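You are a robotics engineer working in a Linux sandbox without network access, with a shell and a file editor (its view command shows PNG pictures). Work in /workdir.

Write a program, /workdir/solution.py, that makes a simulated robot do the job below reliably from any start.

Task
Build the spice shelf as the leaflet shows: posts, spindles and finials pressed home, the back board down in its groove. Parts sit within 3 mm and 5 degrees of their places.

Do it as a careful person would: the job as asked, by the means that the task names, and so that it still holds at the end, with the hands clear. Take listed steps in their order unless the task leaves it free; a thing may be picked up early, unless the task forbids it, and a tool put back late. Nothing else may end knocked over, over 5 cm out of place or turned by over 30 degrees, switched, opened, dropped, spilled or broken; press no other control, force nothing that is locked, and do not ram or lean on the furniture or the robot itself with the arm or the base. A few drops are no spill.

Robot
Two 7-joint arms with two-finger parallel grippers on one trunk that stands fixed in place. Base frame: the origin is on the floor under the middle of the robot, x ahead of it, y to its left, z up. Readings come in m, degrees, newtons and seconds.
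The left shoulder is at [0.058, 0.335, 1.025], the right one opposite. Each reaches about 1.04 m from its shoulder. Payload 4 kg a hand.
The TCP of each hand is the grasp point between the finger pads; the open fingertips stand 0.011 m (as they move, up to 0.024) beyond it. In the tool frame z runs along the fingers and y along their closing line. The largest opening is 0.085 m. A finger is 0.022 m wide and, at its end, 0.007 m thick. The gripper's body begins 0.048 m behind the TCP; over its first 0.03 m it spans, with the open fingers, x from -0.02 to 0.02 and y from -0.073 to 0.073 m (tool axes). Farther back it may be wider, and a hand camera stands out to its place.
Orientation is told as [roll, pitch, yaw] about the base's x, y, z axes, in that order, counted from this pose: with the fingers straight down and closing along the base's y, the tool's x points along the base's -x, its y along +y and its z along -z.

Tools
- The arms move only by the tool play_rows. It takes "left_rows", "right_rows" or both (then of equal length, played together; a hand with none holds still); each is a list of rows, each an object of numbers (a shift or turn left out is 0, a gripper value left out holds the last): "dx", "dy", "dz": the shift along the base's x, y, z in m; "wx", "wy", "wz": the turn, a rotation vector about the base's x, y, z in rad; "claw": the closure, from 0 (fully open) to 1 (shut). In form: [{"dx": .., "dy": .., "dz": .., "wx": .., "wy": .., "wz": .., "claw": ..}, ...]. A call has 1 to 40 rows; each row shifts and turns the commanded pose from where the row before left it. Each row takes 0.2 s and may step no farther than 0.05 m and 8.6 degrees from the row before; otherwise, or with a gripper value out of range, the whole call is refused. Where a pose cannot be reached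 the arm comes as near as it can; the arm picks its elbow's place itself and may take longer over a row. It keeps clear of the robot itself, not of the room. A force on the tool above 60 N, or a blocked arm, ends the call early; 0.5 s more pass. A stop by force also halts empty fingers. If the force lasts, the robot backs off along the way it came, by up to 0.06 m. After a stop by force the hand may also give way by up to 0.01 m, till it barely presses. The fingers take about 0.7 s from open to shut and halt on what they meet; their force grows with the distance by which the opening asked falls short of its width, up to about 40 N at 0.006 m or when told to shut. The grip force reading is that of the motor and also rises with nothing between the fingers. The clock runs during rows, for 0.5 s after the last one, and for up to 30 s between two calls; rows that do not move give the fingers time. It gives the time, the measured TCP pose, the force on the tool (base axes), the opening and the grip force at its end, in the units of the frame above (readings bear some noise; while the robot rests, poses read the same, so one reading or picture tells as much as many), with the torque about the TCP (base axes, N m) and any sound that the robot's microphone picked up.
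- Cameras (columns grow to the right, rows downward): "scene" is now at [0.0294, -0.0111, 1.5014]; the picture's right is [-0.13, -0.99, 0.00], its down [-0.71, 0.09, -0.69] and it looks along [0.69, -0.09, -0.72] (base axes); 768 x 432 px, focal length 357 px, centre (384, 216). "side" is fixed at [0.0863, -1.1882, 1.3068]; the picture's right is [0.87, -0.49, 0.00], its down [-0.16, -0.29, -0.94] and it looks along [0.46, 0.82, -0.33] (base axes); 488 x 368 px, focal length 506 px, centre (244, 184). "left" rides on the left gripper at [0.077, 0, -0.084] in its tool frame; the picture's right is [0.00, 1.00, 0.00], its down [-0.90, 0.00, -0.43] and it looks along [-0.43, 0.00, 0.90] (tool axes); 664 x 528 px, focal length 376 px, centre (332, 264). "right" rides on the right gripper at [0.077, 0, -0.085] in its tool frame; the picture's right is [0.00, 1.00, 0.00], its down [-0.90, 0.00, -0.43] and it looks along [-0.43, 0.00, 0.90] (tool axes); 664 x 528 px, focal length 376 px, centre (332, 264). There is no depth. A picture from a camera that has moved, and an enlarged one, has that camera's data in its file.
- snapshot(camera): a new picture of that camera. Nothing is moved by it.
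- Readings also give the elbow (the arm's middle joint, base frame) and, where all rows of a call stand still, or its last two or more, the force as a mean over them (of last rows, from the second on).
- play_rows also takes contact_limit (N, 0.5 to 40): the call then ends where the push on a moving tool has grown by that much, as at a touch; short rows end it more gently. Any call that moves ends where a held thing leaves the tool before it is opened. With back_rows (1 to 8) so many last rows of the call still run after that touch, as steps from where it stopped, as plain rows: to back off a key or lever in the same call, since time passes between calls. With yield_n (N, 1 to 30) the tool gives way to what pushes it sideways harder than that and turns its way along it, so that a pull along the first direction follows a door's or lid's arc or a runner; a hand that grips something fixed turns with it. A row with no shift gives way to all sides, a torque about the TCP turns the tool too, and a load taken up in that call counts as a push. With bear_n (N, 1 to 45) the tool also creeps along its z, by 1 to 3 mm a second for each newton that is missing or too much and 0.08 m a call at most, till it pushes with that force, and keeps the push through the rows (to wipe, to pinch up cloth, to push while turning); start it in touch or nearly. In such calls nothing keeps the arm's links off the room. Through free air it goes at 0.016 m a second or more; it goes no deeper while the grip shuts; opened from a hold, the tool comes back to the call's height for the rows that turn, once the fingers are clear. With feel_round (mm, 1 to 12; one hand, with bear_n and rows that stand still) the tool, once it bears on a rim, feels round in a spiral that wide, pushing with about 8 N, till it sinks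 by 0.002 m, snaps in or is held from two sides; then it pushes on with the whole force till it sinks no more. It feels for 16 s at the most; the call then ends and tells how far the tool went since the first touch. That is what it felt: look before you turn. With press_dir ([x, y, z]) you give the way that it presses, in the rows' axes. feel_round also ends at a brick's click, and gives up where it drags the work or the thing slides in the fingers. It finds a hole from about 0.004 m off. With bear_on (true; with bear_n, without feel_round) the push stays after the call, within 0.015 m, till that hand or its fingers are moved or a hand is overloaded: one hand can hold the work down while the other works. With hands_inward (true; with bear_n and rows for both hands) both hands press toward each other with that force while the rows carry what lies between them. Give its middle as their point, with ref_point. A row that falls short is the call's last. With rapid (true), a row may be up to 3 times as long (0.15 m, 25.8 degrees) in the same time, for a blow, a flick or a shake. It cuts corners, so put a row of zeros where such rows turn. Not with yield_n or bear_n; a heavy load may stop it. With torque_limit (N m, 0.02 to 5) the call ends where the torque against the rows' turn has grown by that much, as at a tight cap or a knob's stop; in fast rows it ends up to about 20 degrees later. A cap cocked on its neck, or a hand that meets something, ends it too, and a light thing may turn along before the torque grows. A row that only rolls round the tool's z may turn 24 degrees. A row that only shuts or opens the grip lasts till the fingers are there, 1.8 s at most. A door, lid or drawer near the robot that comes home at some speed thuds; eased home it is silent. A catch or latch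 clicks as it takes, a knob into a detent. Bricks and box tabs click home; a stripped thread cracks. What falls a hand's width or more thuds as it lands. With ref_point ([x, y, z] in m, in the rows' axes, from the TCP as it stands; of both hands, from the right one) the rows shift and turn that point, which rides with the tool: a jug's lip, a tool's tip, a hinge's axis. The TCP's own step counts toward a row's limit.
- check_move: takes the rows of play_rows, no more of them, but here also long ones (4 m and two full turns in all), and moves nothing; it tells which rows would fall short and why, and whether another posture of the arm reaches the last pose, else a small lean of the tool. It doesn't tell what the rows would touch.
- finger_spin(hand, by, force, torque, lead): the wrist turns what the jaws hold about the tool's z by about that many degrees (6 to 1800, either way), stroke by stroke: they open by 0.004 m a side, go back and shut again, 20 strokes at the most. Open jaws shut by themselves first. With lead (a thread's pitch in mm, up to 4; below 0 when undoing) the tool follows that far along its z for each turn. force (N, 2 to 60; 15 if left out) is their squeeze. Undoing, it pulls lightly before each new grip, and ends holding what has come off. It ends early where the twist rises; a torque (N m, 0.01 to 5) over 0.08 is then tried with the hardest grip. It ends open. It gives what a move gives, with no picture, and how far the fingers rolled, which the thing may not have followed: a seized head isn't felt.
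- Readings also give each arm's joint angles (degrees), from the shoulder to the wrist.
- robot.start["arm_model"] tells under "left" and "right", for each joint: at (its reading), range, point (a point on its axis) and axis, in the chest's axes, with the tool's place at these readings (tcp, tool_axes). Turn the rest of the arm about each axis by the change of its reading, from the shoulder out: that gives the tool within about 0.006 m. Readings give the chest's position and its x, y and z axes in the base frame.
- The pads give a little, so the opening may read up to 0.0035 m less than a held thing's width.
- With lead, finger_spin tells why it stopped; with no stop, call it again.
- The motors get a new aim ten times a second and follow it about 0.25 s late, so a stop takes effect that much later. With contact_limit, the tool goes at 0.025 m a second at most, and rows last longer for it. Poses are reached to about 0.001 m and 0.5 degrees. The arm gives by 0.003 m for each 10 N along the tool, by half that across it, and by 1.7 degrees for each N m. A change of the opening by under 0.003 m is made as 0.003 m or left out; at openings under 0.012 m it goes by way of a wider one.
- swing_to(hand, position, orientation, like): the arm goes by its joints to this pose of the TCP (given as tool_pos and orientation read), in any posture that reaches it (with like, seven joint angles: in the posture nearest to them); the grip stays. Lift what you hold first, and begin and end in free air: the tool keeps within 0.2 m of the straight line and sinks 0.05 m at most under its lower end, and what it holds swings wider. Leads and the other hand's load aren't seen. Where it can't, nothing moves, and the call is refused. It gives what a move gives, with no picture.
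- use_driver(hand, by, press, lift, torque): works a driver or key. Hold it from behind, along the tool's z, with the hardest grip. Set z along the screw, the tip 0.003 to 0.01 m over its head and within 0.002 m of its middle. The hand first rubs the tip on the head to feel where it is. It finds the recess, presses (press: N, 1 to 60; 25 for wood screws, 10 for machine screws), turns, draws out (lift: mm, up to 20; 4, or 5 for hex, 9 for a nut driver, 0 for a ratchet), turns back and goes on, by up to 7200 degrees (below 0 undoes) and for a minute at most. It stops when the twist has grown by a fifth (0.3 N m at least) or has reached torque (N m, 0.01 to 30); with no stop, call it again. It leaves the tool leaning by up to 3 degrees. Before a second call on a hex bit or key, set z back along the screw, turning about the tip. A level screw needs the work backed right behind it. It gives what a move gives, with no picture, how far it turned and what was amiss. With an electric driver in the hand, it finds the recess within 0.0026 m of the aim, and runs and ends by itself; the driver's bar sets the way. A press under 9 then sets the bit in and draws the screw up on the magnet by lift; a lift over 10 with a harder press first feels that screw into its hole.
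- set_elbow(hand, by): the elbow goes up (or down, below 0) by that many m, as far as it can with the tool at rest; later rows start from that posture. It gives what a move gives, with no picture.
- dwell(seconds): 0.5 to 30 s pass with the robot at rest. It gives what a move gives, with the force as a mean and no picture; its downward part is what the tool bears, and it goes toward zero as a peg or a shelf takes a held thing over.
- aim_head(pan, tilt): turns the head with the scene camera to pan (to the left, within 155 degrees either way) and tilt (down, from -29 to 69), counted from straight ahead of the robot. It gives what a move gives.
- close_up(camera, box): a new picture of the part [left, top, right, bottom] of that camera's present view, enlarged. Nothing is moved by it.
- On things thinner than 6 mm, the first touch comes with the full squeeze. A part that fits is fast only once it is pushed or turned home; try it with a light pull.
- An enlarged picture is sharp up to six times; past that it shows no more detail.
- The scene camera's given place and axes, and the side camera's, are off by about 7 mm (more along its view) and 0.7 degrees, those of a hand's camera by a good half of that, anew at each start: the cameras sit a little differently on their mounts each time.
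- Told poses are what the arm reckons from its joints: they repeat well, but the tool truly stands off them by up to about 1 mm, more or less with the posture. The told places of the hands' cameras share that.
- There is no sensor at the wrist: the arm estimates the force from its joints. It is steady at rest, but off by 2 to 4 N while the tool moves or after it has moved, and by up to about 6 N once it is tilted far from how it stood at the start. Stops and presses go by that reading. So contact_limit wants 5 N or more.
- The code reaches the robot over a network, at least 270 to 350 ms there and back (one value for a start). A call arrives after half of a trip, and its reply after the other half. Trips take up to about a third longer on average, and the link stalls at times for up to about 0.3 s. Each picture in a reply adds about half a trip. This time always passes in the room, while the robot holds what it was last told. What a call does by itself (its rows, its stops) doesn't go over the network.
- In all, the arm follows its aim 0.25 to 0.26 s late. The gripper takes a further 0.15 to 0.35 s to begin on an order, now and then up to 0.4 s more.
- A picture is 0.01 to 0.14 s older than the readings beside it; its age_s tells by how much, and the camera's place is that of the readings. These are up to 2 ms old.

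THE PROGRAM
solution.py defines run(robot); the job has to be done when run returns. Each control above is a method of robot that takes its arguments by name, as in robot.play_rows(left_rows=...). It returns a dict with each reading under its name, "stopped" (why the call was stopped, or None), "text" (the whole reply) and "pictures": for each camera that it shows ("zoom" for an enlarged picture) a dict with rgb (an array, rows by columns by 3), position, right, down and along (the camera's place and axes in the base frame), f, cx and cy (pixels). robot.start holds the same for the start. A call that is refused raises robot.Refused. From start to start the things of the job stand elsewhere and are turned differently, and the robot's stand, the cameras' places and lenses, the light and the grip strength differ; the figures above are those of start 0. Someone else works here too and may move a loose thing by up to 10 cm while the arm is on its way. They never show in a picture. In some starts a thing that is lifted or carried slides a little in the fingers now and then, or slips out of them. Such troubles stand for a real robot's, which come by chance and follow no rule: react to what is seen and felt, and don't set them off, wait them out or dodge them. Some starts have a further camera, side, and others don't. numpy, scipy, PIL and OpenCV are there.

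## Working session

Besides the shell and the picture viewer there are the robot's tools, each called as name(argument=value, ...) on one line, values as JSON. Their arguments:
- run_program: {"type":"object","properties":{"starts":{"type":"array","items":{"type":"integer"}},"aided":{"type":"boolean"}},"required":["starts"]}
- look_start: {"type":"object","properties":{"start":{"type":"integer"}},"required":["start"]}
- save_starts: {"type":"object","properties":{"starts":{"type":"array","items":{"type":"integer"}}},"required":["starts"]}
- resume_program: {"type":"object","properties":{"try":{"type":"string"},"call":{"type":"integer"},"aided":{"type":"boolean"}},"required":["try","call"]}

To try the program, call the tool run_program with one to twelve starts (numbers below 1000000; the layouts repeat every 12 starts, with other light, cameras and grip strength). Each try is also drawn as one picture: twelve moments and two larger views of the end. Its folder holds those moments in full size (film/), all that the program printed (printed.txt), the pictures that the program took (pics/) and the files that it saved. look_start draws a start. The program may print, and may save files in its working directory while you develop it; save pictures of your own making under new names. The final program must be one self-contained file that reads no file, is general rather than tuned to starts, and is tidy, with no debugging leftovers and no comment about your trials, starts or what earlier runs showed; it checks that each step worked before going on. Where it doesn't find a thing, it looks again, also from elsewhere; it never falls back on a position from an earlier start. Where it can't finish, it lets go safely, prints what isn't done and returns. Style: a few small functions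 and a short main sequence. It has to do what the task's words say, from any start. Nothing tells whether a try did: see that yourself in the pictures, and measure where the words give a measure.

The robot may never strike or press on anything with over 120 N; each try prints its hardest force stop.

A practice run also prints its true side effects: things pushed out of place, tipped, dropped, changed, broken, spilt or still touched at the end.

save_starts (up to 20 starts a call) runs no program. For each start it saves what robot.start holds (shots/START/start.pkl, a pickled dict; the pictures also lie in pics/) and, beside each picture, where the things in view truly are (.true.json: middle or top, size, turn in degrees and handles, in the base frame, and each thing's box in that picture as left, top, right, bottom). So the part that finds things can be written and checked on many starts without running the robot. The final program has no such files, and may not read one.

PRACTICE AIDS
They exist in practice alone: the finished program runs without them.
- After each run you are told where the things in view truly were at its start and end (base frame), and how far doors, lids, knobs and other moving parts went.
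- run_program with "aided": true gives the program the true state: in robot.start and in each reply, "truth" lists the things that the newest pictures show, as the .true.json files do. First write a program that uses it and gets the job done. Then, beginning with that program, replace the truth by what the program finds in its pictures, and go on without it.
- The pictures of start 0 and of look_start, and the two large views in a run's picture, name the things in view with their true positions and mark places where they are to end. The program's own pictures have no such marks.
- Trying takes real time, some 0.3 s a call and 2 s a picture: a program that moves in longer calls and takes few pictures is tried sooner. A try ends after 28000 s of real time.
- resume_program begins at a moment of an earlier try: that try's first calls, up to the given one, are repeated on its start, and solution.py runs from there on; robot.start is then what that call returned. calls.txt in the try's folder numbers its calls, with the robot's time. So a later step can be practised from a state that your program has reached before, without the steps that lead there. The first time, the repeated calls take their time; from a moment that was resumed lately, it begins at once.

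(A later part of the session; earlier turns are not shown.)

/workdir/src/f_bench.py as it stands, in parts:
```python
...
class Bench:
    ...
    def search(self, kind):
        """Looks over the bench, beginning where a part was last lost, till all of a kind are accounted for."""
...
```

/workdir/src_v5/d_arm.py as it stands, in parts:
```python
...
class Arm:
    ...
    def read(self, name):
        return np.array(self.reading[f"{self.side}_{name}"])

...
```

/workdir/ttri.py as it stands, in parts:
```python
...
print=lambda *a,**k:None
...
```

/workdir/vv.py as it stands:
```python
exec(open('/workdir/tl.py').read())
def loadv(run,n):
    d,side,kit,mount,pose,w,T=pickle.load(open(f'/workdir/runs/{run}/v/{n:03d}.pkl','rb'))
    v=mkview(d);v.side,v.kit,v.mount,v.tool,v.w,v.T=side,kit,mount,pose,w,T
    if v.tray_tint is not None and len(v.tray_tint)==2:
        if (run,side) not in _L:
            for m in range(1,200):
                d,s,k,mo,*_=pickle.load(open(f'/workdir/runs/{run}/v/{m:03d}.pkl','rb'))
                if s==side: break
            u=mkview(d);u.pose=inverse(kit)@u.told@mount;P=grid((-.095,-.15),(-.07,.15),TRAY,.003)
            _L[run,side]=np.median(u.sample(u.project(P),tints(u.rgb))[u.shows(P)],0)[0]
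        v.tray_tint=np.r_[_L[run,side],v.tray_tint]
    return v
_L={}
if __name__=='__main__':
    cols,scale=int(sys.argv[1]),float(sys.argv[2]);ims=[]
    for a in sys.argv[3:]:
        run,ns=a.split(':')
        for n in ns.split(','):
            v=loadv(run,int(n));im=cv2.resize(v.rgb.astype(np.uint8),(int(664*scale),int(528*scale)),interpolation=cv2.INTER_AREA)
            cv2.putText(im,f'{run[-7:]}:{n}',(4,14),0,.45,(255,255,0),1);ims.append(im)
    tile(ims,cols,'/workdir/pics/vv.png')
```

```bash
cd /workdir && cat src/e_plan.py src/f_bench.py
```

```text
# ---------------------------------------------------------------- room, holds and ways

def room(poses, balls, parts, fixtures=FIXTURES):
    """For each pose, how near the balls that it carries come to the parts and the fixtures."""
    points = (balls[:, :3] @ poses[:, :3, :3].transpose(0, 2, 1) + poses[:, None, :3, 3]).astype(np.float32)
    least = np.full(len(poses), 0.05)
    for pose, boxes in [(np.eye(4), np.insert(fixtures, 4, -0.3, axis=1))] + [(p.pose, p.kind.boxes) for p in parts]:
        local = np.moveaxis(apply(inverse(pose).astype(np.float32), points), -1, 0)
        for box in boxes.astype(np.float32).reshape(-1, 3, 2):
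            out = [np.maximum(low - axis, axis - high) for axis, (low, high) in zip(local, box)]
            distance = np.sqrt(sum(np.maximum(o, 0) ** 2 for o in out)) + np.minimum(np.max(out, 0), 0)
            least = np.minimum(least, (distance - balls[:, 3]).min(1))
    return least


class Holds:
    """Ways to hold a part: the tool's poses in the part's frame with a cost for each, the width
    of the grip and the opening before it. spins are the turns that leave the part as it was."""

    def __init__(self, rated, width, opening, spins=(0,), reach=REACH, lift=0.05):
        self.poses, self.costs = np.array([pose for pose, _ in rated]), np.array([cost for _, cost in rated])
        self.width, self.opening, self.reach, self.lift = width, opening, reach, lift
        self.spins = np.array([frame(turn(spin * Z)) for spin in np.radians(spins)])


def pinch(point, along, closing, width, aside, inset):
    """The tool's pose that has a point on its pads, aside of their middle and inset from their tips."""
    R = np.stack([np.cross(closing, along), closing, along], 1)
    return frame(R, point - R @ (aside, 0, fingertip(width) - inset))


PAD_SPOTS = [(0, 0.012), (0, 0.008), (0, 0.005), (0.003, 0.008), (-0.003, 0.008),
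             (0.005, 0.0055), (-0.005, 0.0055), (0.007, 0.0035), (-0.007, 0.0035)]


def side_holds(kind):
    width, rated = 2 * kind.radius, []
    for angle, flip, (rank, grip), (aside, inset) in itertools.product(
            np.radians(np.arange(0, 151, 10)), (1, -1), enumerate(kind.grips), PAD_SPOTS):
        along = -np.sin(angle) * X - np.cos(angle) * Z
        rated.append((pinch(grip * Z, along, flip * Y, width, aside, inset), 0.3 * rank + (0.006 / inset) ** 2))
    return Holds(rated, width, width + 0.011, range(0, 360, 10))


def end_holds(kind):
    """Grips on both ends of a part; a finial is round enough to be gripped aslant, too."""
    rated = [(pinch(kind.length / 2 * Z, X, np.cos(angle) * Z + np.sin(angle) * Y, kind.length, aside, inset),
              1.5 + (0.006 / inset) ** 2)
             for angle in np.radians(np.arange(0, 360, 180 if kind.pin else 20)) for aside, inset in PAD_SPOTS]
    return Holds(rated, kind.length, min(kind.length + 0.011, OPEN), range(0, 360, 10))


def top_holds(kind):
    """The shut fingers' ends on the top of a part."""
    rated = [(pinch(kind.length * Z, -np.sin(angle) * X - np.cos(angle) * Z, Y, 0, 0, 0), (angle / 0.1) ** 2)
             for angle in np.radians([0, 5, 10, 15])]
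    return Holds(rated, 0, 0, range(0, 360, 10))


def shove_holds(kind, toward):
    """The shut fingers behind a lying part, their ends a little under its axis, or on top of it to roll it."""
    rated, sideways = [], not toward[2]
    edge = kind.length / 2 * Z - toward * (0, kind.radius, kind.length / 2)
    for roll, lean, aside in itertools.product(range(0, 360, 30), (0, 10, -10, 25, -25, 40, -40), (0, 1, -1)):
        R = turn(np.radians(roll) * X) @ turn(np.radians(lean) * Y) @ np.stack([-Z, Y, X], 1)
        tips = [edge + 0.003 * X - (0.002 + 0.011 * abs(toward @ R[:, :2]).sum()) * toward]
        if abs(toward @ R[:, 0]) > 0.9 and sideways:
            tips += [kind.centre * Z + (0.005 - kind.radius) * X + ahead * toward for ahead in (-0.005, 0, 0.005)]
        offset = aside * np.cross(X, toward) * (0.22 * kind.length if sideways else 0.004)
        rated += [(frame(R, tip + offset - R[:, 2] * fingertip(0)), 0.3 * rank + abs(aside) + abs(np.sin(np.radians(2 * roll))))
                  for rank, tip in enumerate(tips)]
    return Holds(rated, 0, 0)


def strip_grips(points, width, inset):
    """Grips across the rail or the back board, with the hand leaning along it."""
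    return [(pinch(point, np.sin(angle) * Y - np.cos(angle) * Z, flip * X, width, 0, inset), (point[1] / 0.02) ** 2)
            for point in points for angle in np.radians(np.arange(-50, 51, 5)) for flip in (1, -1)]


RAIL_HOLDS = Holds(strip_grips([RAIL_THICKNESS / 2 * Z], 0.02, 0.009), 0.02, 0.034)
BOARD_HOLDS = Holds(strip_grips([np.array([0, y, 0.079]) for y in np.linspace(-0.04, 0.04, 9)], 0.008, 0.013),
                    0.008, 0.036, reach=FULL_REACH, lift=0)


def best_spins(arm, pose, holds, parts, wanted=True):
    """For each hold on a part at a pose, the cost of the easiest pose of the tool, and that pose."""
    tools = pose @ holds.spins[None] @ holds.poses[:, None]
    down, slant = -tools[..., 2, 2], abs(tools[..., 2, 1])
    costs = np.full(down.shape, np.inf)
    open_to = (down > 0.45) & (slant < 0.27) & np.reshape(wanted, (-1, 1))
    raised = tools[open_to] + np.pad(holds.lift * Z[:, None], ((0, 1), (3, 0)))
    costs[open_to] = np.maximum(arm.strain(tools[open_to], holds.reach), arm.strain(raised, holds.reach))
    costs += 1.5 * (1 - down) + (slant / 0.2) ** 2
    open_to = np.isfinite(costs)
    if open_to.any():
        closed = hand_balls(holds.width)
        gap = room(tools[open_to], np.r_[hand_balls(holds.opening), closed[closed[:, 3] == 0]], parts)
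        costs[open_to] += np.where(gap > 0.001, 0.0015 / np.maximum(gap, 0.001), np.inf)
    return costs.min(1), tools[np.arange(len(tools)), costs.argmin(1)]


class Plan:
    """The cheapest way for an arm to take a part to one of some goals; each goal has a cost of its own."""

    def __init__(self, arm, part, holds, goals, others):
        self.arm, self.part, self.holds, self.start, self.cost = arm, part, holds, part.pose, np.inf
        picking, picks = best_spins(arm, part.pose, holds, others)
        for goal, extra in goals if np.isfinite(picking).any() else []:
            placing, places = best_spins(arm, goal, holds, others, np.isfinite(picking))
            costs = holds.costs + picking + placing + extra
            if costs.min() < self.cost:
                self.cost, self.goal = costs.min(), goal
                self.pick, self.place = picks[costs.argmin()], places[costs.argmin()]

    def picking(self):
        """The tool's pose on the part as it has last been seen; None if that has moved off."""
        part = self.part
        shift = part.middle - part.kind.middle(self.start)
        print('  shift', mm(shift)) #dev
        if np.linalg.norm(shift) > 0.005 or part.pose[:3, 2] @ self.start[:3, 2] < 0.98:
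            return None
        if isinstance(part.kind, Turned) and part.pose[2, 2] > 0.9:
            return shifted(self.pick, shift)
        return part.pose @ inverse(self.start) @ self.pick

    def placing(self):
        """The tool's pose that has the held part at its goal."""
        spun = self.place @ inverse(self.pick) @ self.start
        return frame(spun[:3, :3], self.goal[:3, 3]) @ inverse(self.arm.hold)


def cheapest(plans):
    plan = min(plans, key=lambda plan: plan.cost, default=None)
    return plan if plan and np.isfinite(plan.cost) else None


def way(arm, target, parts):
    """The lowest way to a target that keeps clear of things: straight up, across, straight down."""
    start, balls = arm.pose, arm.balls
    for height in np.arange(min(start[2, 3], target[2, 3]), 0.35, 0.01):
        up, over = (shifted(T, Z * max(height - T[2, 3], 0)) for T in (start, target))
        if room(np.array([arm.within_reach(T) for T in [up] + arm.line(up, over, 0.05)]), balls, parts).min() > 0.012:
            break
    return [arm.within_reach(T) for T in arm.line(start, up, 0.1) + arm.line(up, over, 0.18) + arm.line(over, target, 0.1)]

# ---------------------------------------------------------------- the bench

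LOOKOUTS = [np.array([x, y, TRAY]) for x, y in ((-0.01, -0.3), (-0.19, -0.2), (-0.19, 0.1), (-0.01, 0), (-0.01, 0.3),
                                                  (-0.19, 0.38), (-0.12, -0.48), (0.1, -0.2), (0.1, 0.2))]


class Bench:
    """The arms, and what is known of the parts."""

    def __init__(self, robot):
        kit = find_kit(robot)
        self.arms, self.busy = [Arm(robot, side, kit) for side in ("left", "right")], None
        self.lost_at, self.chance = LOOKOUTS[0], np.random.default_rng(0)
        self.rail, self.board = Part(RAIL, frame(p=RAIL_REST)), Part(BOARD, frame(p=BOARD_REST))
        self.parts = [self.rail, self.board] + [Part(SPINDLE, SPINDLE.standing(p)) for p in SPINDLE_RESTS]

    def prepare(self):
        for arm in self.arms:
            arm.swing(arm.rest)
        self.arms = [arm for arm in self.arms if np.linalg.norm(arm.shoulder[:2]) < 0.88]
        for arm in self.arms:
            self.use(arm)
            if not any(self.calibrate(arm, y) for y in (0.03, 0.07, -0.01)):
                raise Unfinished("the shelf's holes can't be made out")
        for kind in (POST, FINIAL):
            self.search(kind)
        for p in self.parts[9:]: print('FOUND', p.kind.name, mm(p.kind.middle(p.pose)), p.pose[:3,2].round(2)) #dev

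    def others(self, part):
        return [other for other in self.parts if other is not part]

    def loose(self, kind):
        return [part for part in self.parts if part.kind is kind and not part.built]

    def use(self, arm):
        """Sends the other arm aside."""
        if self.busy not in (None, arm):
            self.travel(self.busy, self.busy.rest)
        self.busy = arm

    def travel(self, arm, target):
        for _ in range(2):
            poses = way(arm, target, self.others(arm.load))
            if arm.play(poses + poses[-1:] * 2):
                return
            arm.rise()
        raise Unfinished("something is in the arm's way")

    def viewpoint(self, arm, point, distance):
        """The cost and the pose of the best look straight down on a point."""
        poses = np.array([sighting(point, leaning(arm.bearing(point) + swing, tilt), distance)
                          for tilt in (25, 32, 40, 48) for swing in (0, -30, 30, -60, 60)])
        costs = arm.strain(poses) + 0.1 * np.arange(len(poses))
        costs[room(poses, hand_balls(OPEN), self.parts) < 0.012] = np.inf
        return costs.min(), poses[costs.argmin()]

    def look_down(self, point, distance=0.3):
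        """A picture from over a point, or None if neither hand gets there."""
        costs = [self.viewpoint(arm, point, distance)[0] + 1.5 * (arm is not self.busy)
                 + 3 * np.linalg.norm(point - arm.shoulder) for arm in self.arms]
        if not np.isfinite(min(costs)):
            return None
        arm = self.arms[int(np.argmin(costs))]
        self.use(arm)
        self.travel(arm, self.viewpoint(arm, point, distance)[1])
        if arm.width < 0.08:
            arm.grip(OPEN)
        return arm.look()

    def calibrate(self, arm, aside):
        """Finds the kit and the camera's mount exactly, from the shelf's holes seen from three sides."""
        point, sightings, arm.mount = np.array([-0.045, aside * arm.sign, 0]), [], np.eye(4)
        for swing, tilt, distance in ((0, 22, 0.27), (75, 25, 0.21), (-75, 25, 0.21)):
            self.travel(arm, sighting(point, leaning(arm.bearing(point) + swing, tilt), distance))
            view = arm.look()
            if not sightings:
                arm.kit = arm.kit @ match_holes(view)
                view.pose = inverse(arm.kit) @ view.told
                tray = grid((-0.095, -0.15), (-0.07, 0.15), TRAY, 0.003)
                arm.tray_tint = np.median(view.sample(view.project(tray), tints(view.rgb))[view.shows(tray)], 0)
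            sightings.append((view, *find_holes(view, HOLES, HOLE_RADII, 0.014)))
            if len(sightings[-1][1]) < 3:
                return False
            arm.adjust(sightings)
        views, camera = [view for view, _, _ in sightings], CAMERA @ shifted(arm.mount, -Z * arm.mount[2, 3])
        pads = [(view, PAD_CORNER * (1, side, 1), find_pad(views, camera, side)) for side in (1, -1)]
        miss = arm.adjust(sightings, pads)
        for other in self.arms[self.arms.index(arm) + 1:]:
            other.kit = arm.kit
        return miss < 2.5

    def follow(self, motion, view):
        """Takes account of the kit having slid on the table."""
        motion = frame(turn(rotvec(motion[:3, :3]) * Z), motion[:3, 3] * (1, 1, 0))
        print('  follow', mm(motion[:2, 3]), np.degrees(rotvec(motion[:3, :3]))[2].round(2)) #dev
        view.pose = inverse(motion) @ view.pose
        for arm in self.arms:
            arm.kit = arm.kit @ motion

    def register(self, view):
        """Follows the kit by the open holes of the shelf, or by those of the rail once that is on."""
        holes, radii = (apply(self.rail.pose, RAIL_HOLES), RAIL_RADII) if self.rail.built else (HOLES, HOLE_RADII)
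        filled = [part.pose[1, 3] for part in self.parts if part.built and (part.kind is POST or not self.rail.built)]
        free = np.array([all(abs(y - other) > 0.01 for other in filled) for y in HOLE_Y])
        for search in (0.01, 0.018):
            seen, pixels = find_holes(view, holes[free], radii[free], search)
            print('  holes', len(seen)) #dev
            if len(seen):
                return self.follow(fit_holes(view, seen, pixels, [0.003, 0.003, 0.0007, 0, 0, 0.003]), view)

    def evidence(self, view, kind, sought=None):
        evidence = Evidence(view, kind)
        for part in self.others(sought):
            if part.kind in (kind, RAIL) or part.built:
                evidence.blank(part)
        return evidence

    def missing(self, kind):
        return sum(part.kind is kind for part in self.parts) < kind.count

    def search(self, kind):
        """Looks over the bench, beginning where a part was last lost, till all of a kind are accounted for."""
        for point in [self.lost_at] + sorted(LOOKOUTS, key=lambda point: np.linalg.norm(point - self.lost_at)):
            if not self.missing(kind):
                break
            if view := self.look_down(point):
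                self.register(view)
                for each in filter(self.missing, (POST, SPINDLE, FINIAL)):
                    self.parts += detect(self.evidence(view, each))
                    for p in self.loose(each): truth_of(self.busy, p) #dev

    def forget(self, part, near):
        self.parts.remove(part)
        self.lost_at = near * (1, 1, 0)

    def locate(self, part, view):
        """Updates a part's pose from a picture; False if that doesn't show it there."""
        evidence = self.evidence(view, part.kind, part)
        if found := evidence.accepts(pose := fitted(evidence, part.pose)):
            part.pose = pose
        truth_of(self.busy, part, found) #dev
        return found

    def staging(self, part, seat):
        """Free places on the tray where a part can be laid, each with the cost of building it in from there."""
        kind, others = part.kind, self.others(part)
        spots = np.array([frame(p=p) for p in grid((-0.1, -0.37), (0.11, 0.38), TRAY + 0.045, 0.01).reshape(-1, 3)])
        ring = np.array([np.r_[r * heading(a) - 0.039 * Z, 0] for a in range(0, 360, 15) for r in (0.01, 0.02, 0.03, 0.04)])
        free = spots[room(spots, ring, others) > 0.0055][:, :3, 3] - 0.045 * Z
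        goals = []
        for arm in self.arms:
            spot = min(free, key=lambda p: abs(np.linalg.norm(p - arm.shoulder) - 0.65) + 0.3 * abs(p[1] - part.pose[1, 3]))
            for swing in range(-90, 91, 30):
                laid = Part(kind, kind.lying(spot, arm.bearing(spot) + 180 + swing))
                if laid.level:
                    goals.append((laid.pose, Plan(arm, laid, side_holds(kind), [(seat, 0)], others).cost))
        return [goal for goal in goals if np.isfinite(goal[1])]

    def direct(self, part, holds, seat):
        return cheapest(Plan(arm, part, holds, [(seat, 0.5 * (arm is not self.busy))], self.others(part))
                        for arm in self.arms)

    def plan(self, part, seat):
        """How to build a part in, or else how to lay it on the tray so that this can be done."""
        plan = self.direct(part, side_holds(part.kind), seat)
        if plan and plan.cost < 8 and part.level:
            return plan
        goals = [(pose, cost + 1) for pose, cost in self.staging(part, seat)]
        plans = [Plan(arm, part, holds(part.kind), goals, self.others(part))
                 for arm in self.arms for holds in (side_holds, end_holds)]
        return cheapest(plans + [plan] * bool(plan and part.level)) or plan

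    def plan_shove(self, part):
        """How to push a part that is hemmed in to where it can be gripped; failing that, anywhere but into another."""
        kind, others, plans = part.kind, self.others(part), []
        for toward, distance in itertools.product((Y, -Y, Z, -Z), (0.006, 0.012, 0.025)):
            goal = shifted(part.pose, unit(part.pose[:3, :3] @ toward * (1, 1, 0)) * distance)
            costs = [30 - 200 * distance + 10 * self.chance.random()]
            if room(goal[None], kind.core, others) > -0.002:
                costs += [best_spins(arm, goal, holds(kind), others)[0].min() + 4 * self.chance.random()
                          for arm in self.arms for holds in (side_holds, end_holds)]
            if room(goal[None], kind.core, others, FIXTURES[:0]) > -0.001:
                plans += [Plan(arm, part, shove_holds(kind, toward), [(goal, min(costs))], others) for arm in self.arms]
        return cheapest(plans)

    def approach(self, plan):
        """Brings the hand over a part and gives a picture from there."""
        showplan(plan) #dev
        self.use(plan.arm)
        plan.arm.grip(plan.holds.opening)
        self.travel(plan.arm, shifted(plan.pick, 0.05 * Z))
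        return plan.arm.look()
```

```bash
cd /workdir && cat src/g_steps.py src/h_main.py src/dev.py; cat inject.py exp12.py
```

```text
# ---------------------------------------------------------------- taking and leaving

def close_in(bench, plan):
    """Brings the hand over a part and sees just where that is, from above if need be; False if it is gone."""
    part = plan.part
    view = bench.approach(plan)
    if part.built:
        bench.register(view)
    if bench.locate(part, view):
        return True
    view = bench.look_down(part.middle, 0.24)
    if view and bench.locate(part, view):
        return bool(bench.approach(plan))
    bench.forget(part, part.middle)
    return False


def descend(plan):
    """Brings the fingers down to a part; False if it has moved off or something is in their way."""
    arm, tool = plan.arm, plan.picking()
    return (tool is not None and arm.move(arm.within_reach(shifted(tool, 0.03 * Z)), speed=0.1)
            and arm.move(tool, loaded=plan.holds.width == 0, contact_limit=10))


def take(plan):
    """Grips a part; False if it isn't in the fingers."""
    arm, part = plan.arm, plan.part
    if descend(plan):
        arm.grip(0)
        if abs(arm.width - plan.holds.width) < 0.003:
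            planned, seen = inverse(plan.pick) @ plan.start, inverse(arm.pose) @ part.pose
            arm.load, arm.picked = part, arm.pose
            arm.hold = shifted(planned, (part.kind.middle(seen) - part.kind.middle(planned)) * (1, 0, 1))
            print('  took', round(arm.width * 1e3, 1), mm(arm.hold[:3, 3])) #dev
            return True
    arm.grip(plan.holds.opening)
    arm.rise()
    return False


def let_go(arm):
    arm.load = None
    arm.grip(min(arm.width + 0.012, OPEN))
    arm.rise()


def lay(bench, arm, tool):
    """Sets the held part down with the tool at a pose."""
    bench.travel(arm, shifted(tool, 0.025 * Z))
    arm.move(tool, contact_limit=6)
    let_go(arm)


def put_back(bench, arm):
    lay(bench, arm, arm.picked)


def shove(bench, plan):
    """Pushes a part along with the shut fingers; on top of it they roll it, which takes twice the way."""
    arm = plan.arm
    if descend(plan):
        stroke = (plan.place - plan.pick)[:3, 3] * (2 if (arm.pose - arm.aim)[2, 3] > 0.002 else 1)
        print('  stroke', mm(stroke), mm((arm.pose - arm.aim)[:3, 3])) #dev
        arm.move(arm.within_reach(shifted(arm.aim, stroke + 0.003 * unit(stroke))), contact_limit=8)
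    arm.rise()
    bench.forget(plan.part, plan.goal[:3, 3])


def leave_built(plan):
    plan.part.built, plan.part.pose = True, plan.goal
    let_go(plan.arm)


# ---------------------------------------------------------------- posts, spindles and finials

def overlook(bench, plan):
    """A pose over a part's place, as far back as it takes for the camera to see that past the fingers."""
    tool = plan.placing()
    for back in np.arange(0.015, 0.09, 0.005):
        pose = shifted(tool, 0.025 * Z - back * unit(tool[:3, 0] * (1, 1, 0)))
        seen = apply(inverse(pose @ CAMERA), plan.goal[:3, 3] + plan.part.kind.pin * Z)
        if seen[1] < -0.1 * seen[2]:
            break
    while room(plan.arm.within_reach(pose)[None], plan.arm.balls, bench.others(plan.part)) < 0.012:
        pose = shifted(pose, 0.005 * Z)
    return pose


def enter(bench, plan, radius):
    """Brings the held part into its hole or onto its pin, feeling round if need be; True if it is there."""
    arm = plan.arm
    arm.look() #dev
    bench.travel(arm, overlook(bench, plan))
    bench.register(arm.look())
    note(arm) #dev
    tool, arm.heard = plan.placing(), ""
    bench.travel(arm, shifted(tool, 0.017 * Z))
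    arm.move(shifted(tool, -0.008 * Z), contact_limit=7)
    print('  touch', mm(arm.pose[:3, 3] - tool[:3, 3])) #dev

    def inside():
        return arm.snapped or arm.pose[2, 3] < tool[2, 3] + 0.004

    if not inside():
        arm.push(7, tool[2, 3] + 0.004)
    return inside() or arm.feel(10, radius) or inside()


def tamp(bench, part):
    """Presses a part home from above with the shut fingers, if it is seen in its place; True if it is home."""
    seat, plan = part.pose, bench.direct(part, top_holds(part.kind), part.pose)
    if plan is None:
        raise Unfinished(f"a {part.kind.name} can't be pressed home")
    if not close_in(bench, plan):
        return False
    arm, top, part.built = plan.arm, plan.pick[2, 3], False
    if np.linalg.norm((part.pose - seat)[:3, 3]) < 0.005:
        arm.heard = ""
        arm.move(shifted(plan.pick, 0.012 * Z), speed=0.07)
        arm.move(shifted(plan.pick, -0.006 * Z), contact_limit=7)
        print('  tamp', mm(arm.pose[:3, 3] - plan.pick[:3, 3])) #dev
        part.pose, part.built = seat, arm.push(35, top - 0.003) or abs(arm.pose[2, 3] - top) < 0.002
        print('  tamped', mm(arm.pose[:3, 3] - plan.pick[:3, 3]), arm.snapped) #dev
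        arm.rise()
    return part.built


def press(bench, plan):
    """Presses the held part home, and from above if it slides in the fingers; True if it is home."""
    inside = any(enter(bench, plan, radius) for radius in (4, 8))
    snapped = plan.arm.push(30 if inside else 20, plan.placing()[2, 3] - 0.0025)
    print('  pressed', mm((plan.arm.pose - plan.placing())[:3, 3]), snapped) #dev
    if not (inside or snapped):
        put_back(bench, plan.arm)
        return False
    leave_built(plan)
    return snapped or tamp(bench, plan.part)


def choose(bench, kind, seat):
    """The plan for the nearest loose part of a kind that can be gripped, the front row first; else for freeing one."""
    bench.search(kind)
    parts = sorted(bench.loose(kind), key=lambda part: abs(part.middle[1] - seat[1, 3]) + part.middle[0] / 2)
    for plan in itertools.chain((bench.plan(part, seat) for part in parts), map(bench.plan_shove, parts)):
        if plan:
            return plan
    raise Unfinished(f"no {kind.name} can be {'gripped' if parts else 'found'}")


def fit_turned(bench, kind, point):
    """Finds a post, spindle or finial and presses it home at a point."""
    seat = kind.standing(point)
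    for _ in range(15):
        plan = choose(bench, kind, seat)
        try:
            if not close_in(bench, plan):
                continue
            if plan.holds.width == 0:
                shove(bench, plan)
            elif not take(plan):
                continue
            elif plan.goal is not seat:
                lay(bench, plan.arm, plan.placing())
                plan.part.pose = plan.goal
            elif press(bench, plan):
                return
        except Dropped:
            bench.forget(plan.part, plan.arm.pose[:3, 3])
            let_go(plan.arm)
    raise Unfinished(f"a {kind.name} won't go in")


# ---------------------------------------------------------------- the rail

def locate_rail(view, pose, slack):
    holes, pixels = find_holes(view, apply(pose, RAIL_HOLES), RAIL_RADII, 0.012)
    print('  rail holes', len(holes)) #dev
    return fit_holes(view, holes, pixels, slack) @ pose if len(holes) > 1 else pose


def fit_rail(bench):
    rail = bench.rail
    for _ in range(4):
        plan = bench.direct(rail, RAIL_HOLDS, frame(p=RAIL_HOME))
        arm = plan.arm
        bench.use(arm)
        view = bench.look_down(np.array([-0.02, 0, 0.03]), 0.25)
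        bench.follow(Evidence(view, SPINDLE_ROW).refine(np.eye(4)), view)
        rail.pose = locate_rail(bench.approach(plan), rail.pose, [0.01, 0.01, 0.0007, 0, 0, 0.03])
        if not take(plan):
            continue
        bench.travel(arm, shifted(plan.placing(), 0.035 * Z))
        seen = locate_rail(arm.look(), arm.held, [0.001, 0.005, 0.003, 0.02, 0, 0.002])
        note(arm) #dev
        print('  in hand', mm((seen - arm.held)[:3, 3]), np.degrees(rotvec(seen[:3, :3])).round(2)) #dev
        tool, arm.heard = plan.placing(), ""
        arm.move(shifted(tool, 0.027 * Z), speed=0.05)
        arm.move(shifted(tool, -0.01 * Z), contact_limit=7)
        print('  touch', mm(arm.pose[:3, 3] - tool[:3, 3])) #dev
        if arm.pose[2, 3] > tool[2, 3] + 0.004:
            arm.feel(10, 3)
        arm.push(15, tool[2, 3] - 0.003)
        print('  pressed', mm(arm.pose[:3, 3] - tool[:3, 3]), arm.snapped) #dev
        if arm.pose[2, 3] < tool[2, 3] + 0.002:
            return leave_built(plan)
        put_back(bench, arm)
    raise Unfinished("the rail won't go on")


# ---------------------------------------------------------------- the back board

FREE_LEAN = np.radians(4.25)


def take_board(bench):
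    """Lifts the back board out of its slot. Where it stands at the end of the arms' reach, it is
    leaned toward the robot as little as will do."""
    board = bench.board
    view = bench.look_down(np.array([0.03, 0, 0.03]))
    bench.register(view)
    evidence = Evidence(view, BOARD)
    standing = evidence.refine(board.pose)
    print('  board', mm(standing[:3, 3]), np.degrees(rotvec(standing[:3, :3])).round(2)) #dev
    if not evidence.accepts(standing):
        raise Unfinished("the back board can't be found")

    for lean in np.radians([0, 3] + list(np.arange(5, 11, 0.25))):
        free = pivoted(standing, -min(lean, FREE_LEAN) * Y, standing[:3, 3] + 0.01 * Z)
        board.pose = pivoted(free, -max(lean - FREE_LEAN, 0) * Y, apply(free, 0.075 * Z))
        if plan := bench.direct(board, BOARD_HOLDS, frame(p=BOARD_HOME)):
            break
    else:
        raise Unfinished("the back board is out of reach")
    print('  lean', np.degrees(lean)) #dev
    bench.approach(plan)
    if take(plan):
        if plan.arm.pull(0.026 * free[:3, 2], 12):
            return plan
        let_go(plan.arm)
    board.pose = standing
    return None


def slot_board(bench, arm):
    """Feels the held board into the groove, one corner first; True if it went down all the way."""
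    flat = frame(p=(0.02, 0, 0)) @ inverse(arm.hold)
    bench.travel(arm, shifted(flat, 0.015 * Z))
    arm.probe(-0.03 * Z, 10)
    print('  flat', mm(arm.pose[:3, 3] - flat[:3, 3])) #dev
    arm.hold = inverse(arm.pose) @ shifted(arm.held, -Z * arm.held[2, 3])
    corner = np.array([0.0335, 0.165, 0])

    def tipped(shift, lean, pitch):
        pose = pivoted(frame(p=BOARD_HOME * (1, 1, 0)), np.radians([-pitch, -lean, 0]), corner)
        return shifted(pose, shift) @ inverse(arm.hold)

    arm.move(shifted(arm.pose, 0.012 * Z), tipped((0.003, -0.012, 0.008), 6, 2.5), speed=0.05)
    arm.look() #dev
    note(arm) #dev
    arm.move(tipped((0.003, -0.012, -0.003), 6, 2.5), tipped((-0.004, -0.012, -0.0035), 6, 2.5),
             tipped((-0.002, -0.012, -0.004), 6, 2.5), speed=0.01, loaded=True)
    arm.probe(0.027 * Y, 7)
    dy = (arm.aim - tipped((0, 0, 0), 6, 2.5))[1, 3]
    print('  wall', mm(dy)) #dev
    arm.look() #dev
    arm.move(*(tipped((-0.002, dy + 0.001, -0.004), 6, pitch) for pitch in np.linspace(2.5, 0, 8)),
             *(tipped((0, dy, -0.004), lean, 0) for lean in (4, 2, 0)), speed=0.01, loaded=True)
    arm.probe(-0.02 * Z, 12)
    print('  depth', mm(arm.held[:3, 3]), np.degrees(rotvec(arm.held[:3, :3])).round(2)) #dev
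    arm.look() #dev
    return arm.held[2, 3] < 0.002 - GROOVE_DEPTH and abs(arm.held[1, 3]) < 0.005


def fit_board(bench):
    plan = take_board(bench) or take_board(bench)
    if not (plan and any(slot_board(bench, plan.arm) for _ in range(3))):
        raise Unfinished("the back board won't go into its groove")
    leave_built(plan)


# ---------------------------------------------------------------- the job

STEPS = ([("the corner posts", fit_turned, POST, hole) for hole in POST.sockets]
         + [("the spindles", fit_turned, SPINDLE, hole) for hole in HOLES[1:8]]
         + [("the rail", fit_rail)]
         + [("the finials", fit_turned, FINIAL, pin) for pin in FINIAL.sockets]
         + [("the back board", fit_board)])


def clear_hands(bench):
    """Sets down whatever is still held, and takes the hands away."""
    arm = bench.busy
    if arm and arm.load is bench.board:
        arm.probe(-0.15 * Z, 6)
        let_go(arm)
    elif arm and arm.load:
        put_back(bench, arm)
    bench.use(None)


def run(robot):
    bench, steps = None, list(STEPS)
    try:
        bench = Bench(robot)
        bench.prepare()
        while steps:
            _, step, *arguments = steps[0]
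            step(bench, *arguments)
            steps.pop(0)
        print("The shelf is built.")
    except (Unfinished, Dropped, robot.Refused) as trouble:
        print(f"Stopped: {trouble}. Not done: {', '.join(dict.fromkeys(step[0] for step in steps))}.")
    if bench:
        with contextlib.suppress(Unfinished, Dropped, robot.Refused):
            clear_hands(bench)


import sys, os, pickle, time
np.set_printoptions(precision=4,suppress=True,linewidth=170)
_run='runs' in os.getcwd()
_out=open('log.txt','w') if _run else sys.stdout
def print(*a,**k):
    __import__('builtins').print(*a,**k,file=_out,flush=True)
def mm(v): return np.round(np.array(v)*1000,1)
def show(a,tag=''):
    r=a.reading
    extra=[l for l in r['text'].split('\n') if not l.startswith(('left_','right_','chest','head','clock','left joints','right joints'))]
    print(tag,a.side[0],'t',r['clock'],'p',mm(a.pose[:3,3]),'off',mm(a.pose[:3,3]-a.aim[:3,3]),np.degrees(rotvec(a.pose[:3,:3]@a.aim[:3,:3].T)).round(1),'F',a.force.round(1),'w',round(a.width*1000,1),'q',a.read('joint angles').round().astype(int),*extra)
_n=[0]
def record(a,v,reply):
    _n[0]+=1
    d=dict(v.__dict__);d['rgb']=d['rgb'].astype(np.uint8)
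    T=a.truth=reply.get('truth') or []
    os.makedirs('v',exist_ok=True);pickle.dump((d,a.side,a.kit,a.mount,a.pose,a.width,T),open('v/%03d.pkl'%_n[0],'wb'))
    near=[t for t in T if any(k in t['name'] for k in('post','finial','spindle','rail','back')) and np.linalg.norm(np.array(t['centre'])-a.base_pose[:3,3])<.07]
    print('    view',_n[0],*['| %s %s tilt %s'%(t['name'].split()[-1],mm(apply(inverse(a.kit),t['centre'])).round().astype(int),t['tilt']) for t in near])
def desc(T):
    z=T[:3,2];x=T[:3,0];return 'p%s tilt %.0f az %.0f cam az %.0f z %.1f'%(mm(T[:3,3]).round().astype(int),np.degrees(np.arccos(np.clip(-z[2],-1,1))),np.degrees(np.arctan2(z[1],z[0])),np.degrees(np.arctan2(x[1],x[0])),x[2])
def showplan(p):
    k=p.part.kind
    print('PLAN',k.name,p.arm.side,'direct' if p.goal[2,2]>.9 else 'DRAG' if p.holds.width==0 else 'relay','w%.0f'%(p.holds.width*1e3),'cost %.1f'%p.cost,'part',mm(p.part.middle).round(),p.part.pose[:3,2].round(2),'\n   pick',desc(p.pick),'| place',desc(p.place),'| hold',mm((inverse(p.pick)@p.part.pose)[:3,3]))
def note(a):
    pickle.dump(dict(hold=a.hold,kind=a.load.kind.name),open('v/%03d.note'%_n[0],'wb'))
    k=a.load.kind;c=apply(a.kit@a.held,Z*np.ptp(k.solids[...,2])/2)
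    t=min((t for t in a.truth if k.name in t['name']),key=lambda t:np.linalg.norm(c-t['centre']),default=None)
    if t: print('  inhand',_n[0],mm((t['centre']-c)@a.base_pose[:3,:3]).round().astype(int),'tilt',t['tilt'])
def truth_of(a,p,found=None):
    k=p.kind;c=apply(p.pose,Z*k.length/2)
    T=[t for t in getattr(a,'truth',[]) if k.name in t['name']]
    if not T: return
    t=min(T,key=lambda t:np.linalg.norm(apply(inverse(a.kit),t['centre'])-c));e=c-apply(inverse(a.kit),t['centre'])
    dt=np.degrees(np.arccos(np.clip(p.pose[2,2],-1,1)))-t['tilt']
    if found is False or abs(e).max()>.0025 or abs(dt)>8: print('  SEEN',_n[0],k.name,found,mm(c).round(),'err',mm(e).round(),round(dt))

# practice only: lets go of carried parts at random, to exercise the recovery
_rng=np.random.default_rng(None)
_P=[0.5]
_travel=Bench.travel
def _drop(self,arm,target):
    poses=way(arm,target,self.others(arm.load))
    k=int(_rng.integers(max(1,len(poses)//3),len(poses)+1))
    path=[arm.base_aim]+[arm.kit@T for T in poses[:k]][:38]
    rows=[dict(zip(("dx","dy","dz","wx","wy","wz"),np.r_[b[:3,3]-a[:3,3],rotvec(b[:3,:3]@a[:3,:3].T)].tolist())) for a,b in zip(path,path[1:])]
    rows[max(0,len(rows)-3)]['claw']=float(max(0,1-(arm.width+.012)/OPEN))
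    kind=arm.load.kind.name
    arm.reading=arm.robot.play_rows(**{arm.side+'_rows':rows+[{},{}]});arm.base_aim=arm.base_pose
    print('INJECT',kind,mm(arm.held[:3,3]).round())
    arm.grip(0)
def _travel2(self,arm,target):
    if arm.load and isinstance(arm.load.kind,Turned) and np.linalg.norm((target-arm.pose)[:3,3])>.07 and _rng.random()<_P[0]:
        _drop(self,arm,target)
    _travel(self,arm,target)
Bench.travel=_travel2
_P[0]=.33
_N=[0]
_drop0=_drop
def _drop(self,arm,target):
    if _N[0]<5:
        _N[0]+=1;_drop0(self,arm,target)
STEPS=STEPS[:-1]

_rng=np.random.default_rng(None)
_N=[0];_ON=[True]
_travel=Bench.travel
def _drop(self,arm,poses,k):
    path=[arm.base_aim]+[arm.kit@T for T in poses[:k]][:38]
    rows=[dict(zip(("dx","dy","dz","wx","wy","wz"),np.r_[b[:3,3]-a[:3,3],rotvec(b[:3,:3]@a[:3,:3].T)].tolist())) for a,b in zip(path,path[1:])]
    rows[max(0,len(rows)-3)]['claw']=float(max(0,1-(arm.width+.02)/OPEN))
    part=arm.load
    arm.reading=arm.robot.play_rows(**{arm.side+'_rows':rows+[{},{}]});arm.base_aim=arm.base_pose
    at=arm.held[:3,3];print('\nINJECT',part.kind.name,mm(at).round(),k,len(poses))
    arm.load=None;arm.rise()
    views=[];others=self.others(part);keep=self.parts;self.parts=others
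    def shot(p,d):
        for dd in (d,d+.04):
            if self.look_down(np.array(p,float),dd): views.append(_n[0]);return True
    if part.kind is RAIL:
        for p in [(-.08,0),(-.2,0),(.02,0),(-.12,.12),(-.12,-.12)]: shot(p+(0,),.28)
    elif part.kind is BOARD:
        for p in [(.05,0),(-.08,0),(.03,.14),(.03,-.14)]: shot(p+(0.03,),.3)
    else:
        shot(at*(1,1,0),.3)
        T=[apply(inverse(self.busy.kit),t['centre']) for t in self.busy.truth if part.kind.name in t['name']]
        far=lambda c:min([np.linalg.norm(c-p.middle) for p in others if p.kind is part.kind]+[1])
        if T and far(c:=max(T,key=far))>.015:
            c=c*(1,1,0)+np.r_[_rng.normal(0,.008,2),0];b=self.busy.bearing(c)
            for o in (0*Z,.09*heading(b+105),.09*heading(b-105)): shot(c+o,.22)
    self.parts=keep
    pickle.dump((part.kind.name,views,[(p.kind.name,p.pose,p.built) for p in others],at),open('v/%03d.data'%_n[0],'wb'))
    print('DATA',part.kind.name,views)
    raise Dropped('practice')
def _travel2(self,arm,target):
    if arm.load and np.linalg.norm((target-arm.pose)[:3,3])>.04:
        poses=way(arm,target,self.others(arm.load));kind=arm.load.kind
        if not isinstance(kind,Turned):
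            _drop(self,arm,poses,int(_rng.integers(3,len(poses)+3)))
        elif _N[0]<5 and np.linalg.norm((arm.picked-arm.pose)[:3,3])<.005 and _rng.random()<(.25 if kind is POST else .5):
            _N[0]+=1;_drop(self,arm,poses,int(_rng.integers(4,min(len(poses),18)+2)))
    _travel(self,arm,target)
Bench.travel=_travel2
def run(robot):
    bench=Bench(robot);bench.prepare()
    for name,step,*a in STEPS:
        if name=='the finials': continue
        try: step(bench,*a)
        except (Unfinished,Dropped,robot.Refused,AttributeError) as e:
            print('\nRESULT fail',name,e)
            if bench.busy.load: let_go(bench.busy)
            if a:
                a[0].count-=bench.missing(a[0])
                bench.parts=[p for p in bench.parts if p.built or p.kind is not a[0] or p.pose[2,2]>.99 or a[0] is POST]
                a[0].count=min(a[0].count,sum(p.kind is a[0] for p in bench.parts))
    bench.use(None)
```

```bash
cd /workdir && ls runs | tr '\n' ' '; echo; for d in runs/01[2-4]_* runs/020_*; do python3 - $d <<'E'
import sys,re
L=open(sys.argv[1]+'/log.txt').read().split('\n')
last=None;out=[]
for i,l in enumerate(L):
    if l.startswith('PLAN'): last=l
    if 'took' in l: tk=L[i-1]
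    if 'DROPPED' in l:
        m=re.search(r't (\S+) p (\[[^]]*\])',l);m0=re.search(r't (\S+) p (\[[^]]*\])',tk)
        out.append('%s at %s'%(' '.join(last.split()[1:4]),m.group(2)))
if out: print(sys.argv[1],out)
E
done; cat ttri.py sum.py
```

```text
002_start0 004_start5 005_start0 006_start0 007_start0 008_start1 009_start0 009_start1 009_start10 009_start11 009_start2 009_start3 009_start4 009_start5 009_start6 009_start7 009_start8 009_start9 010_start0 010_start1 010_start3 010_start5 011_start0 011_start1 011_start6 011_start7 012_start0 012_start2 012_start6 012_start9 013_start18 013_start30 013_start42 013_start6 014_start15 014_start16 014_start22 014_start23 014_start25 014_start32 014_start41 014_start9 015_start0 015_start11 015_start3 015_start7 016_start123 016_start126 016_start127 016_start131 017_start200 017_start201 017_start202 017_start203 017_start204 017_start205 017_start206 017_start207 017_start208 017_start209 017_start210 017_start211 018_start0 018_start6 019_start0 019_start6 019_start7 019_start8 020_start300 020_start301 020_start302 020_start303 020_start304 020_start305 020_start306 020_start307 020_start308 020_start309 020_start310 020_start311 021_start400 021_start401 021_start402 021_start403 021_start404 021_start405 021_start406 021_start407 021_start408 021_start409 021_start410 021_start411 
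runs/014_start15 ['spindle right direct at [-89.5 -60.9 105.3]']
runs/020_start300 ['post right relay at [  76.2 -354.2   41.4]']
runs/020_start302 ['spindle right direct at [-89.8 -92.2 125.6]', 'finial right direct at [ -59.6 -308.3   82.8]']
runs/020_start304 ['spindle left direct at [ 14.1 255.5 127.3]', 'spindle left direct at [-18.3 228.4 116.9]']
runs/020_start305 ['post left direct at [-116.8 -296.5   65.7]', 'spindle left direct at [ -3.7 196.3 116.9]']
runs/020_start306 ['rail left direct at [-42.4   1.9  98.9]']
runs/020_start309 ['spindle left direct at [-38.4 184.8 121.2]']
exec(open('/workdir/vv.py').read().split("if __name__")[0])
P_=__import__('builtins').print
print=lambda *a,**k:None
def case(f):
    run=f.split('/')[-3];name,views,others,at=pickle.load(open(f,'rb'));kind=KINDS[name]
    if not isinstance(kind,Turned) or len(views)<3: return
    V=[loadv(run,n) for n in views[1:]];v=V[0]
    T=[(apply(inverse(v.kit),t['centre']),t) for t in v.T if name in t['name']]
    far=lambda c:min([np.linalg.norm(c[0]-KINDS[n].middle(p)) for n,p,b in others if n==name]+[1])
    cands=[c for c in T if far(c)>.015 and c[0][2]>-.1 and v.shows(c[0],100)]
    if not cands: return
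    c,t=max(cands,key=far)
    b=Bench.__new__(Bench);b.parts=[]
    for n,p,bu in others: q=Part(KINDS[n],p);q.built=bu;b.parts.append(q)
    b.rail=b.parts[0]
    t0=time.time();E=[b.evidence(v,kind) for v in V]
    pose=triangulate(E,c+np.random.default_rng(1).uniform(-.03,.03,3),.06)
    m=apply(pose,Z*kind.length/2);c,t=min(cands,key=lambda c:np.linalg.norm(c[0]-m))
    e=m-c;dt=np.degrees(np.arccos(pose[2,2]))-t['tilt']
    ims=[]
    for v in V:
        im=v.rgb.copy();draw(v,kind,pose,im,(0,255,255));u=v.project(c).astype(int).clip(90,(664-90,528-90));ims.append(im[u[1]-90:u[1]+90,u[0]-90:u[0]+90])
    return dict(tag='%s:%d'%(run[-3:],views[1]),name=name,e=e,dt=dt,c=c,tilt=t['tilt'],q=np.array([x.quality(pose) for x in E]),acc=[bool(x.accepts(pose)) for x in E],t=time.time()-t0,ims=ims,m=MARGIN,pose=pose,others=others,run=run)
if __name__=='__main__':
    from multiprocessing import Pool
    with Pool(2) as p: R=[r for r in p.map(case,sorted(sum([glob.glob(f'/workdir/runs/{a}_start*/v/*.data') for a in sys.argv[1:]],[]))) if r]
    bad=[r for r in R if np.linalg.norm(r['e'])>.003 or abs(r['dt'])>6 or sum(r['acc'])<2]
    good=[r for r in R if not any(r is b for b in bad)]
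    P_(len(good),'of',len(R),'rms',mm(np.sqrt(np.mean([r['e']**2 for r in good],0))),'mean',mm(np.mean([r['e'] for r in good],0)),'tilt',np.std([r['dt'] for r in good]).round(1),'time',np.mean([r['t'] for r in R]).round(1),'minq',np.min([r['q'].mean(0) for r in good],0).round(2))
    for r in bad: P_(r['tag'],r['name'],mm(r['c']).round(),'t',r['tilt'],'err',mm(r['e']).round(),round(r['dt']),r['q'].mean(0).round(2),sum(r['acc']))
    if bad: tile(sum([(r['ims']*2)[:3] for r in bad[:10]],[]),6,'/workdir/pics/vv.png')
    P_('margins',[(r['tag'],round(r['m'],3)) for r in sorted(R,key=lambda r:r['m'])[:8]],np.median([r['m'] for r in R]))
    pickle.dump([{k:r[k] for k in('tag','name','pose','others','run')} for r in good],open('/workdir/lay/strays_%s.pkl'%sys.argv[1],'wb'))
import sys,re,glob,pickle
exec(open('/workdir/vv.py').read().split("if __name__")[0])
P_=__import__('builtins').print
for d in sorted(glob.glob(f'/workdir/runs/{sys.argv[1]}_start*')):
    run=d.split('/')[-1];L=open(d+'/log.txt').read()
    out=[]
    for f in sorted(glob.glob(d+'/v/*.data')):
        name,views,others,at=pickle.load(open(f,'rb'))
        v=loadv(run,views[-1]) if views else None
        T=[(apply(inverse(v.kit),t['centre']),t) for t in v.T if name in t['name']] if v else []
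        far=lambda c:min([np.linalg.norm(c[0]-KINDS[n].middle(p)) for n,p,b in others if n==name]+[1])
        s='?'
        if T and far(c:=max(T,key=far))>.015: s='%s t%d'%(mm(c[0]).round().astype(int),c[1]['tilt'])
        out.append('%s@%d %s->%s'%(name[0],views[0] if views else 0,mm(at).round().astype(int),s))
    P_(run[-3:],re.sub(r'\[ +','[',re.sub(r' +',' ','; '.join(out))),'| real drops',L.count('DROPPED'),'shoves',L.count('stroke'),'|',re.findall('RESULT fail the \S+ (.*)',L)[:2])
```

```bash
cd /workdir && cat vv.py tgap.py; python3 sum.py 021 | sed 's/| real.*//' | tr ';' '\n' | grep -E '^ ?(r|b)@|^4' | cut -c1-90 | grep -E '(r|b)@' | paste - - 
```

```text
exec(open('/workdir/tl.py').read())
def loadv(run,n):
    d,side,kit,mount,pose,w,T=pickle.load(open(f'/workdir/runs/{run}/v/{n:03d}.pkl','rb'))
    v=mkview(d);v.side,v.kit,v.mount,v.tool,v.w,v.T=side,kit,mount,pose,w,T
    if v.tray_tint is not None and len(v.tray_tint)==2:
        if (run,side) not in _L:
            for m in range(1,200):
                d,s,k,mo,*_=pickle.load(open(f'/workdir/runs/{run}/v/{m:03d}.pkl','rb'))
                if s==side: break
            u=mkview(d);u.pose=inverse(kit)@u.told@mount;P=grid((-.095,-.15),(-.07,.15),TRAY,.003)
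            _L[run,side]=np.median(u.sample(u.project(P),tints(u.rgb))[u.shows(P)],0)[0]
        v.tray_tint=np.r_[_L[run,side],v.tray_tint]
    return v
_L={}
if __name__=='__main__':
    cols,scale=int(sys.argv[1]),float(sys.argv[2]);ims=[]
    for a in sys.argv[3:]:
        run,ns=a.split(':')
        for n in ns.split(','):
            v=loadv(run,int(n));im=cv2.resize(v.rgb.astype(np.uint8),(int(664*scale),int(528*scale)),interpolation=cv2.INTER_AREA)
            cv2.putText(im,f'{run[-7:]}:{n}',(4,14),0,.45,(255,255,0),1);ims.append(im)
    tile(ims,cols,'/workdir/pics/vv.png')
exec(open('/workdir/tl.py').read())
P_=__import__('builtins').print
print=lambda *a,**k:None
def ok(b,part): return min(best_spins(arm,part.pose,h(part.kind),b.others(part))[0].min() for arm in b.arms for h in(side_holds,end_holds))<np.inf
def one(r):
    b=fakebench(int(r['run'][-3:])%12);b.parts=[Part(KINDS[n],p) for n,p,_ in r['others']];part=Part(KINDS[r['name']],r['pose']);b.parts.append(part)
    k=part.kind;T=k.lying(part.middle,np.degrees(np.arctan2(part.pose[1,2],part.pose[0,2])))
    if np.linalg.norm(k.middle(T)-part.middle)<.004: part.pose=T
    T=part.pose;out=[]
    for x in (-.11,-.127,-.2):
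        b.parts[0].pose=frame(p=(x,0,-.006));part.pose=T
        if ok(b,part):
            out.append('ok')
            if x==-.11: return None
            continue
        p=b.plan_shove(part)
        if p: part.pose=p.goal
        out.append('none' if not p else 'shove' if ok(b,part) else 'random')
    return r['tag'],k.name[0],mm(k.middle(T)).round().astype(int),round(np.degrees(np.arctan2(T[1,2],T[0,2])))%180,round(T[2,2],1),out
if __name__=='__main__':
    from multiprocessing import Pool
    with Pool(2) as p: R=p.map(one,pickle.load(open('lay/strays_%s.pkl'%sys.argv[1],'rb')))
    for r in R:
        if r: P_(*r)
    P_(len(R))
 r@115 [-118 1 73]->[-118 0 1] t0	 b@122 [20 0 15]->[16 -4 4] t90 
 r@97 [-92 0 76]->[-110 -2 0] t0 	 r@88 [-37 0 80]->[-83 0 1] t180
 b@95 [51 0 20]->[45 2 5] t90 	 r@65 [-109 1 64]->[-109 2 0] t0
 b@72 [20 0 20]->[30 -5 4] t90 	 r@99 [-74 1 84]->[-112 2 0] t0
 b@106 [20 0 15]->[17 -1 4] t90 	 r@76 [-38 0 80]->[-62 1 3] t35
 b@83 [21 0 15]->[14 -1 4] t90 	 r@114 [-38 0 80]->[-79 0 -6] t141
 b@121 [20 0 15]->[17 -1 5] t90 	 r@78 [-63 0 79]->[-106 2 0] t0
 b@85 [20 0 15]->[19 1 44] t0 	 r@336 [-39 0 80]->[-78 0 -6] t141
 b@343 [19 0 15]->[15 -1 4] t90 	 r@96 [-113 -1 84]->[-114 -2 0] t0
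 b@103 [21 1 16]->[20 0 4] t90 	 r@92 [-87 0 77]->[-110 0 0] t0
 b@99 [20 1 15]->[41 -1 34] t5 	 r@74 [-110 0 74]->[-110 1 0] t0
 b@81 [21 1 16]->[33 1 34] t5 	/workdir/sum.py:15: SyntaxWarning: invalid escape sequence '\S'
  P_(run[-3:],re.sub(r'\[ +','[',re.sub(r' +',' ','; '.join(out))),'| real drops',L.count('DROPPED'),'shoves',L.count('stroke'),'|',re.findall('RESULT fail the \S+ (.*)',L)[:2])
```

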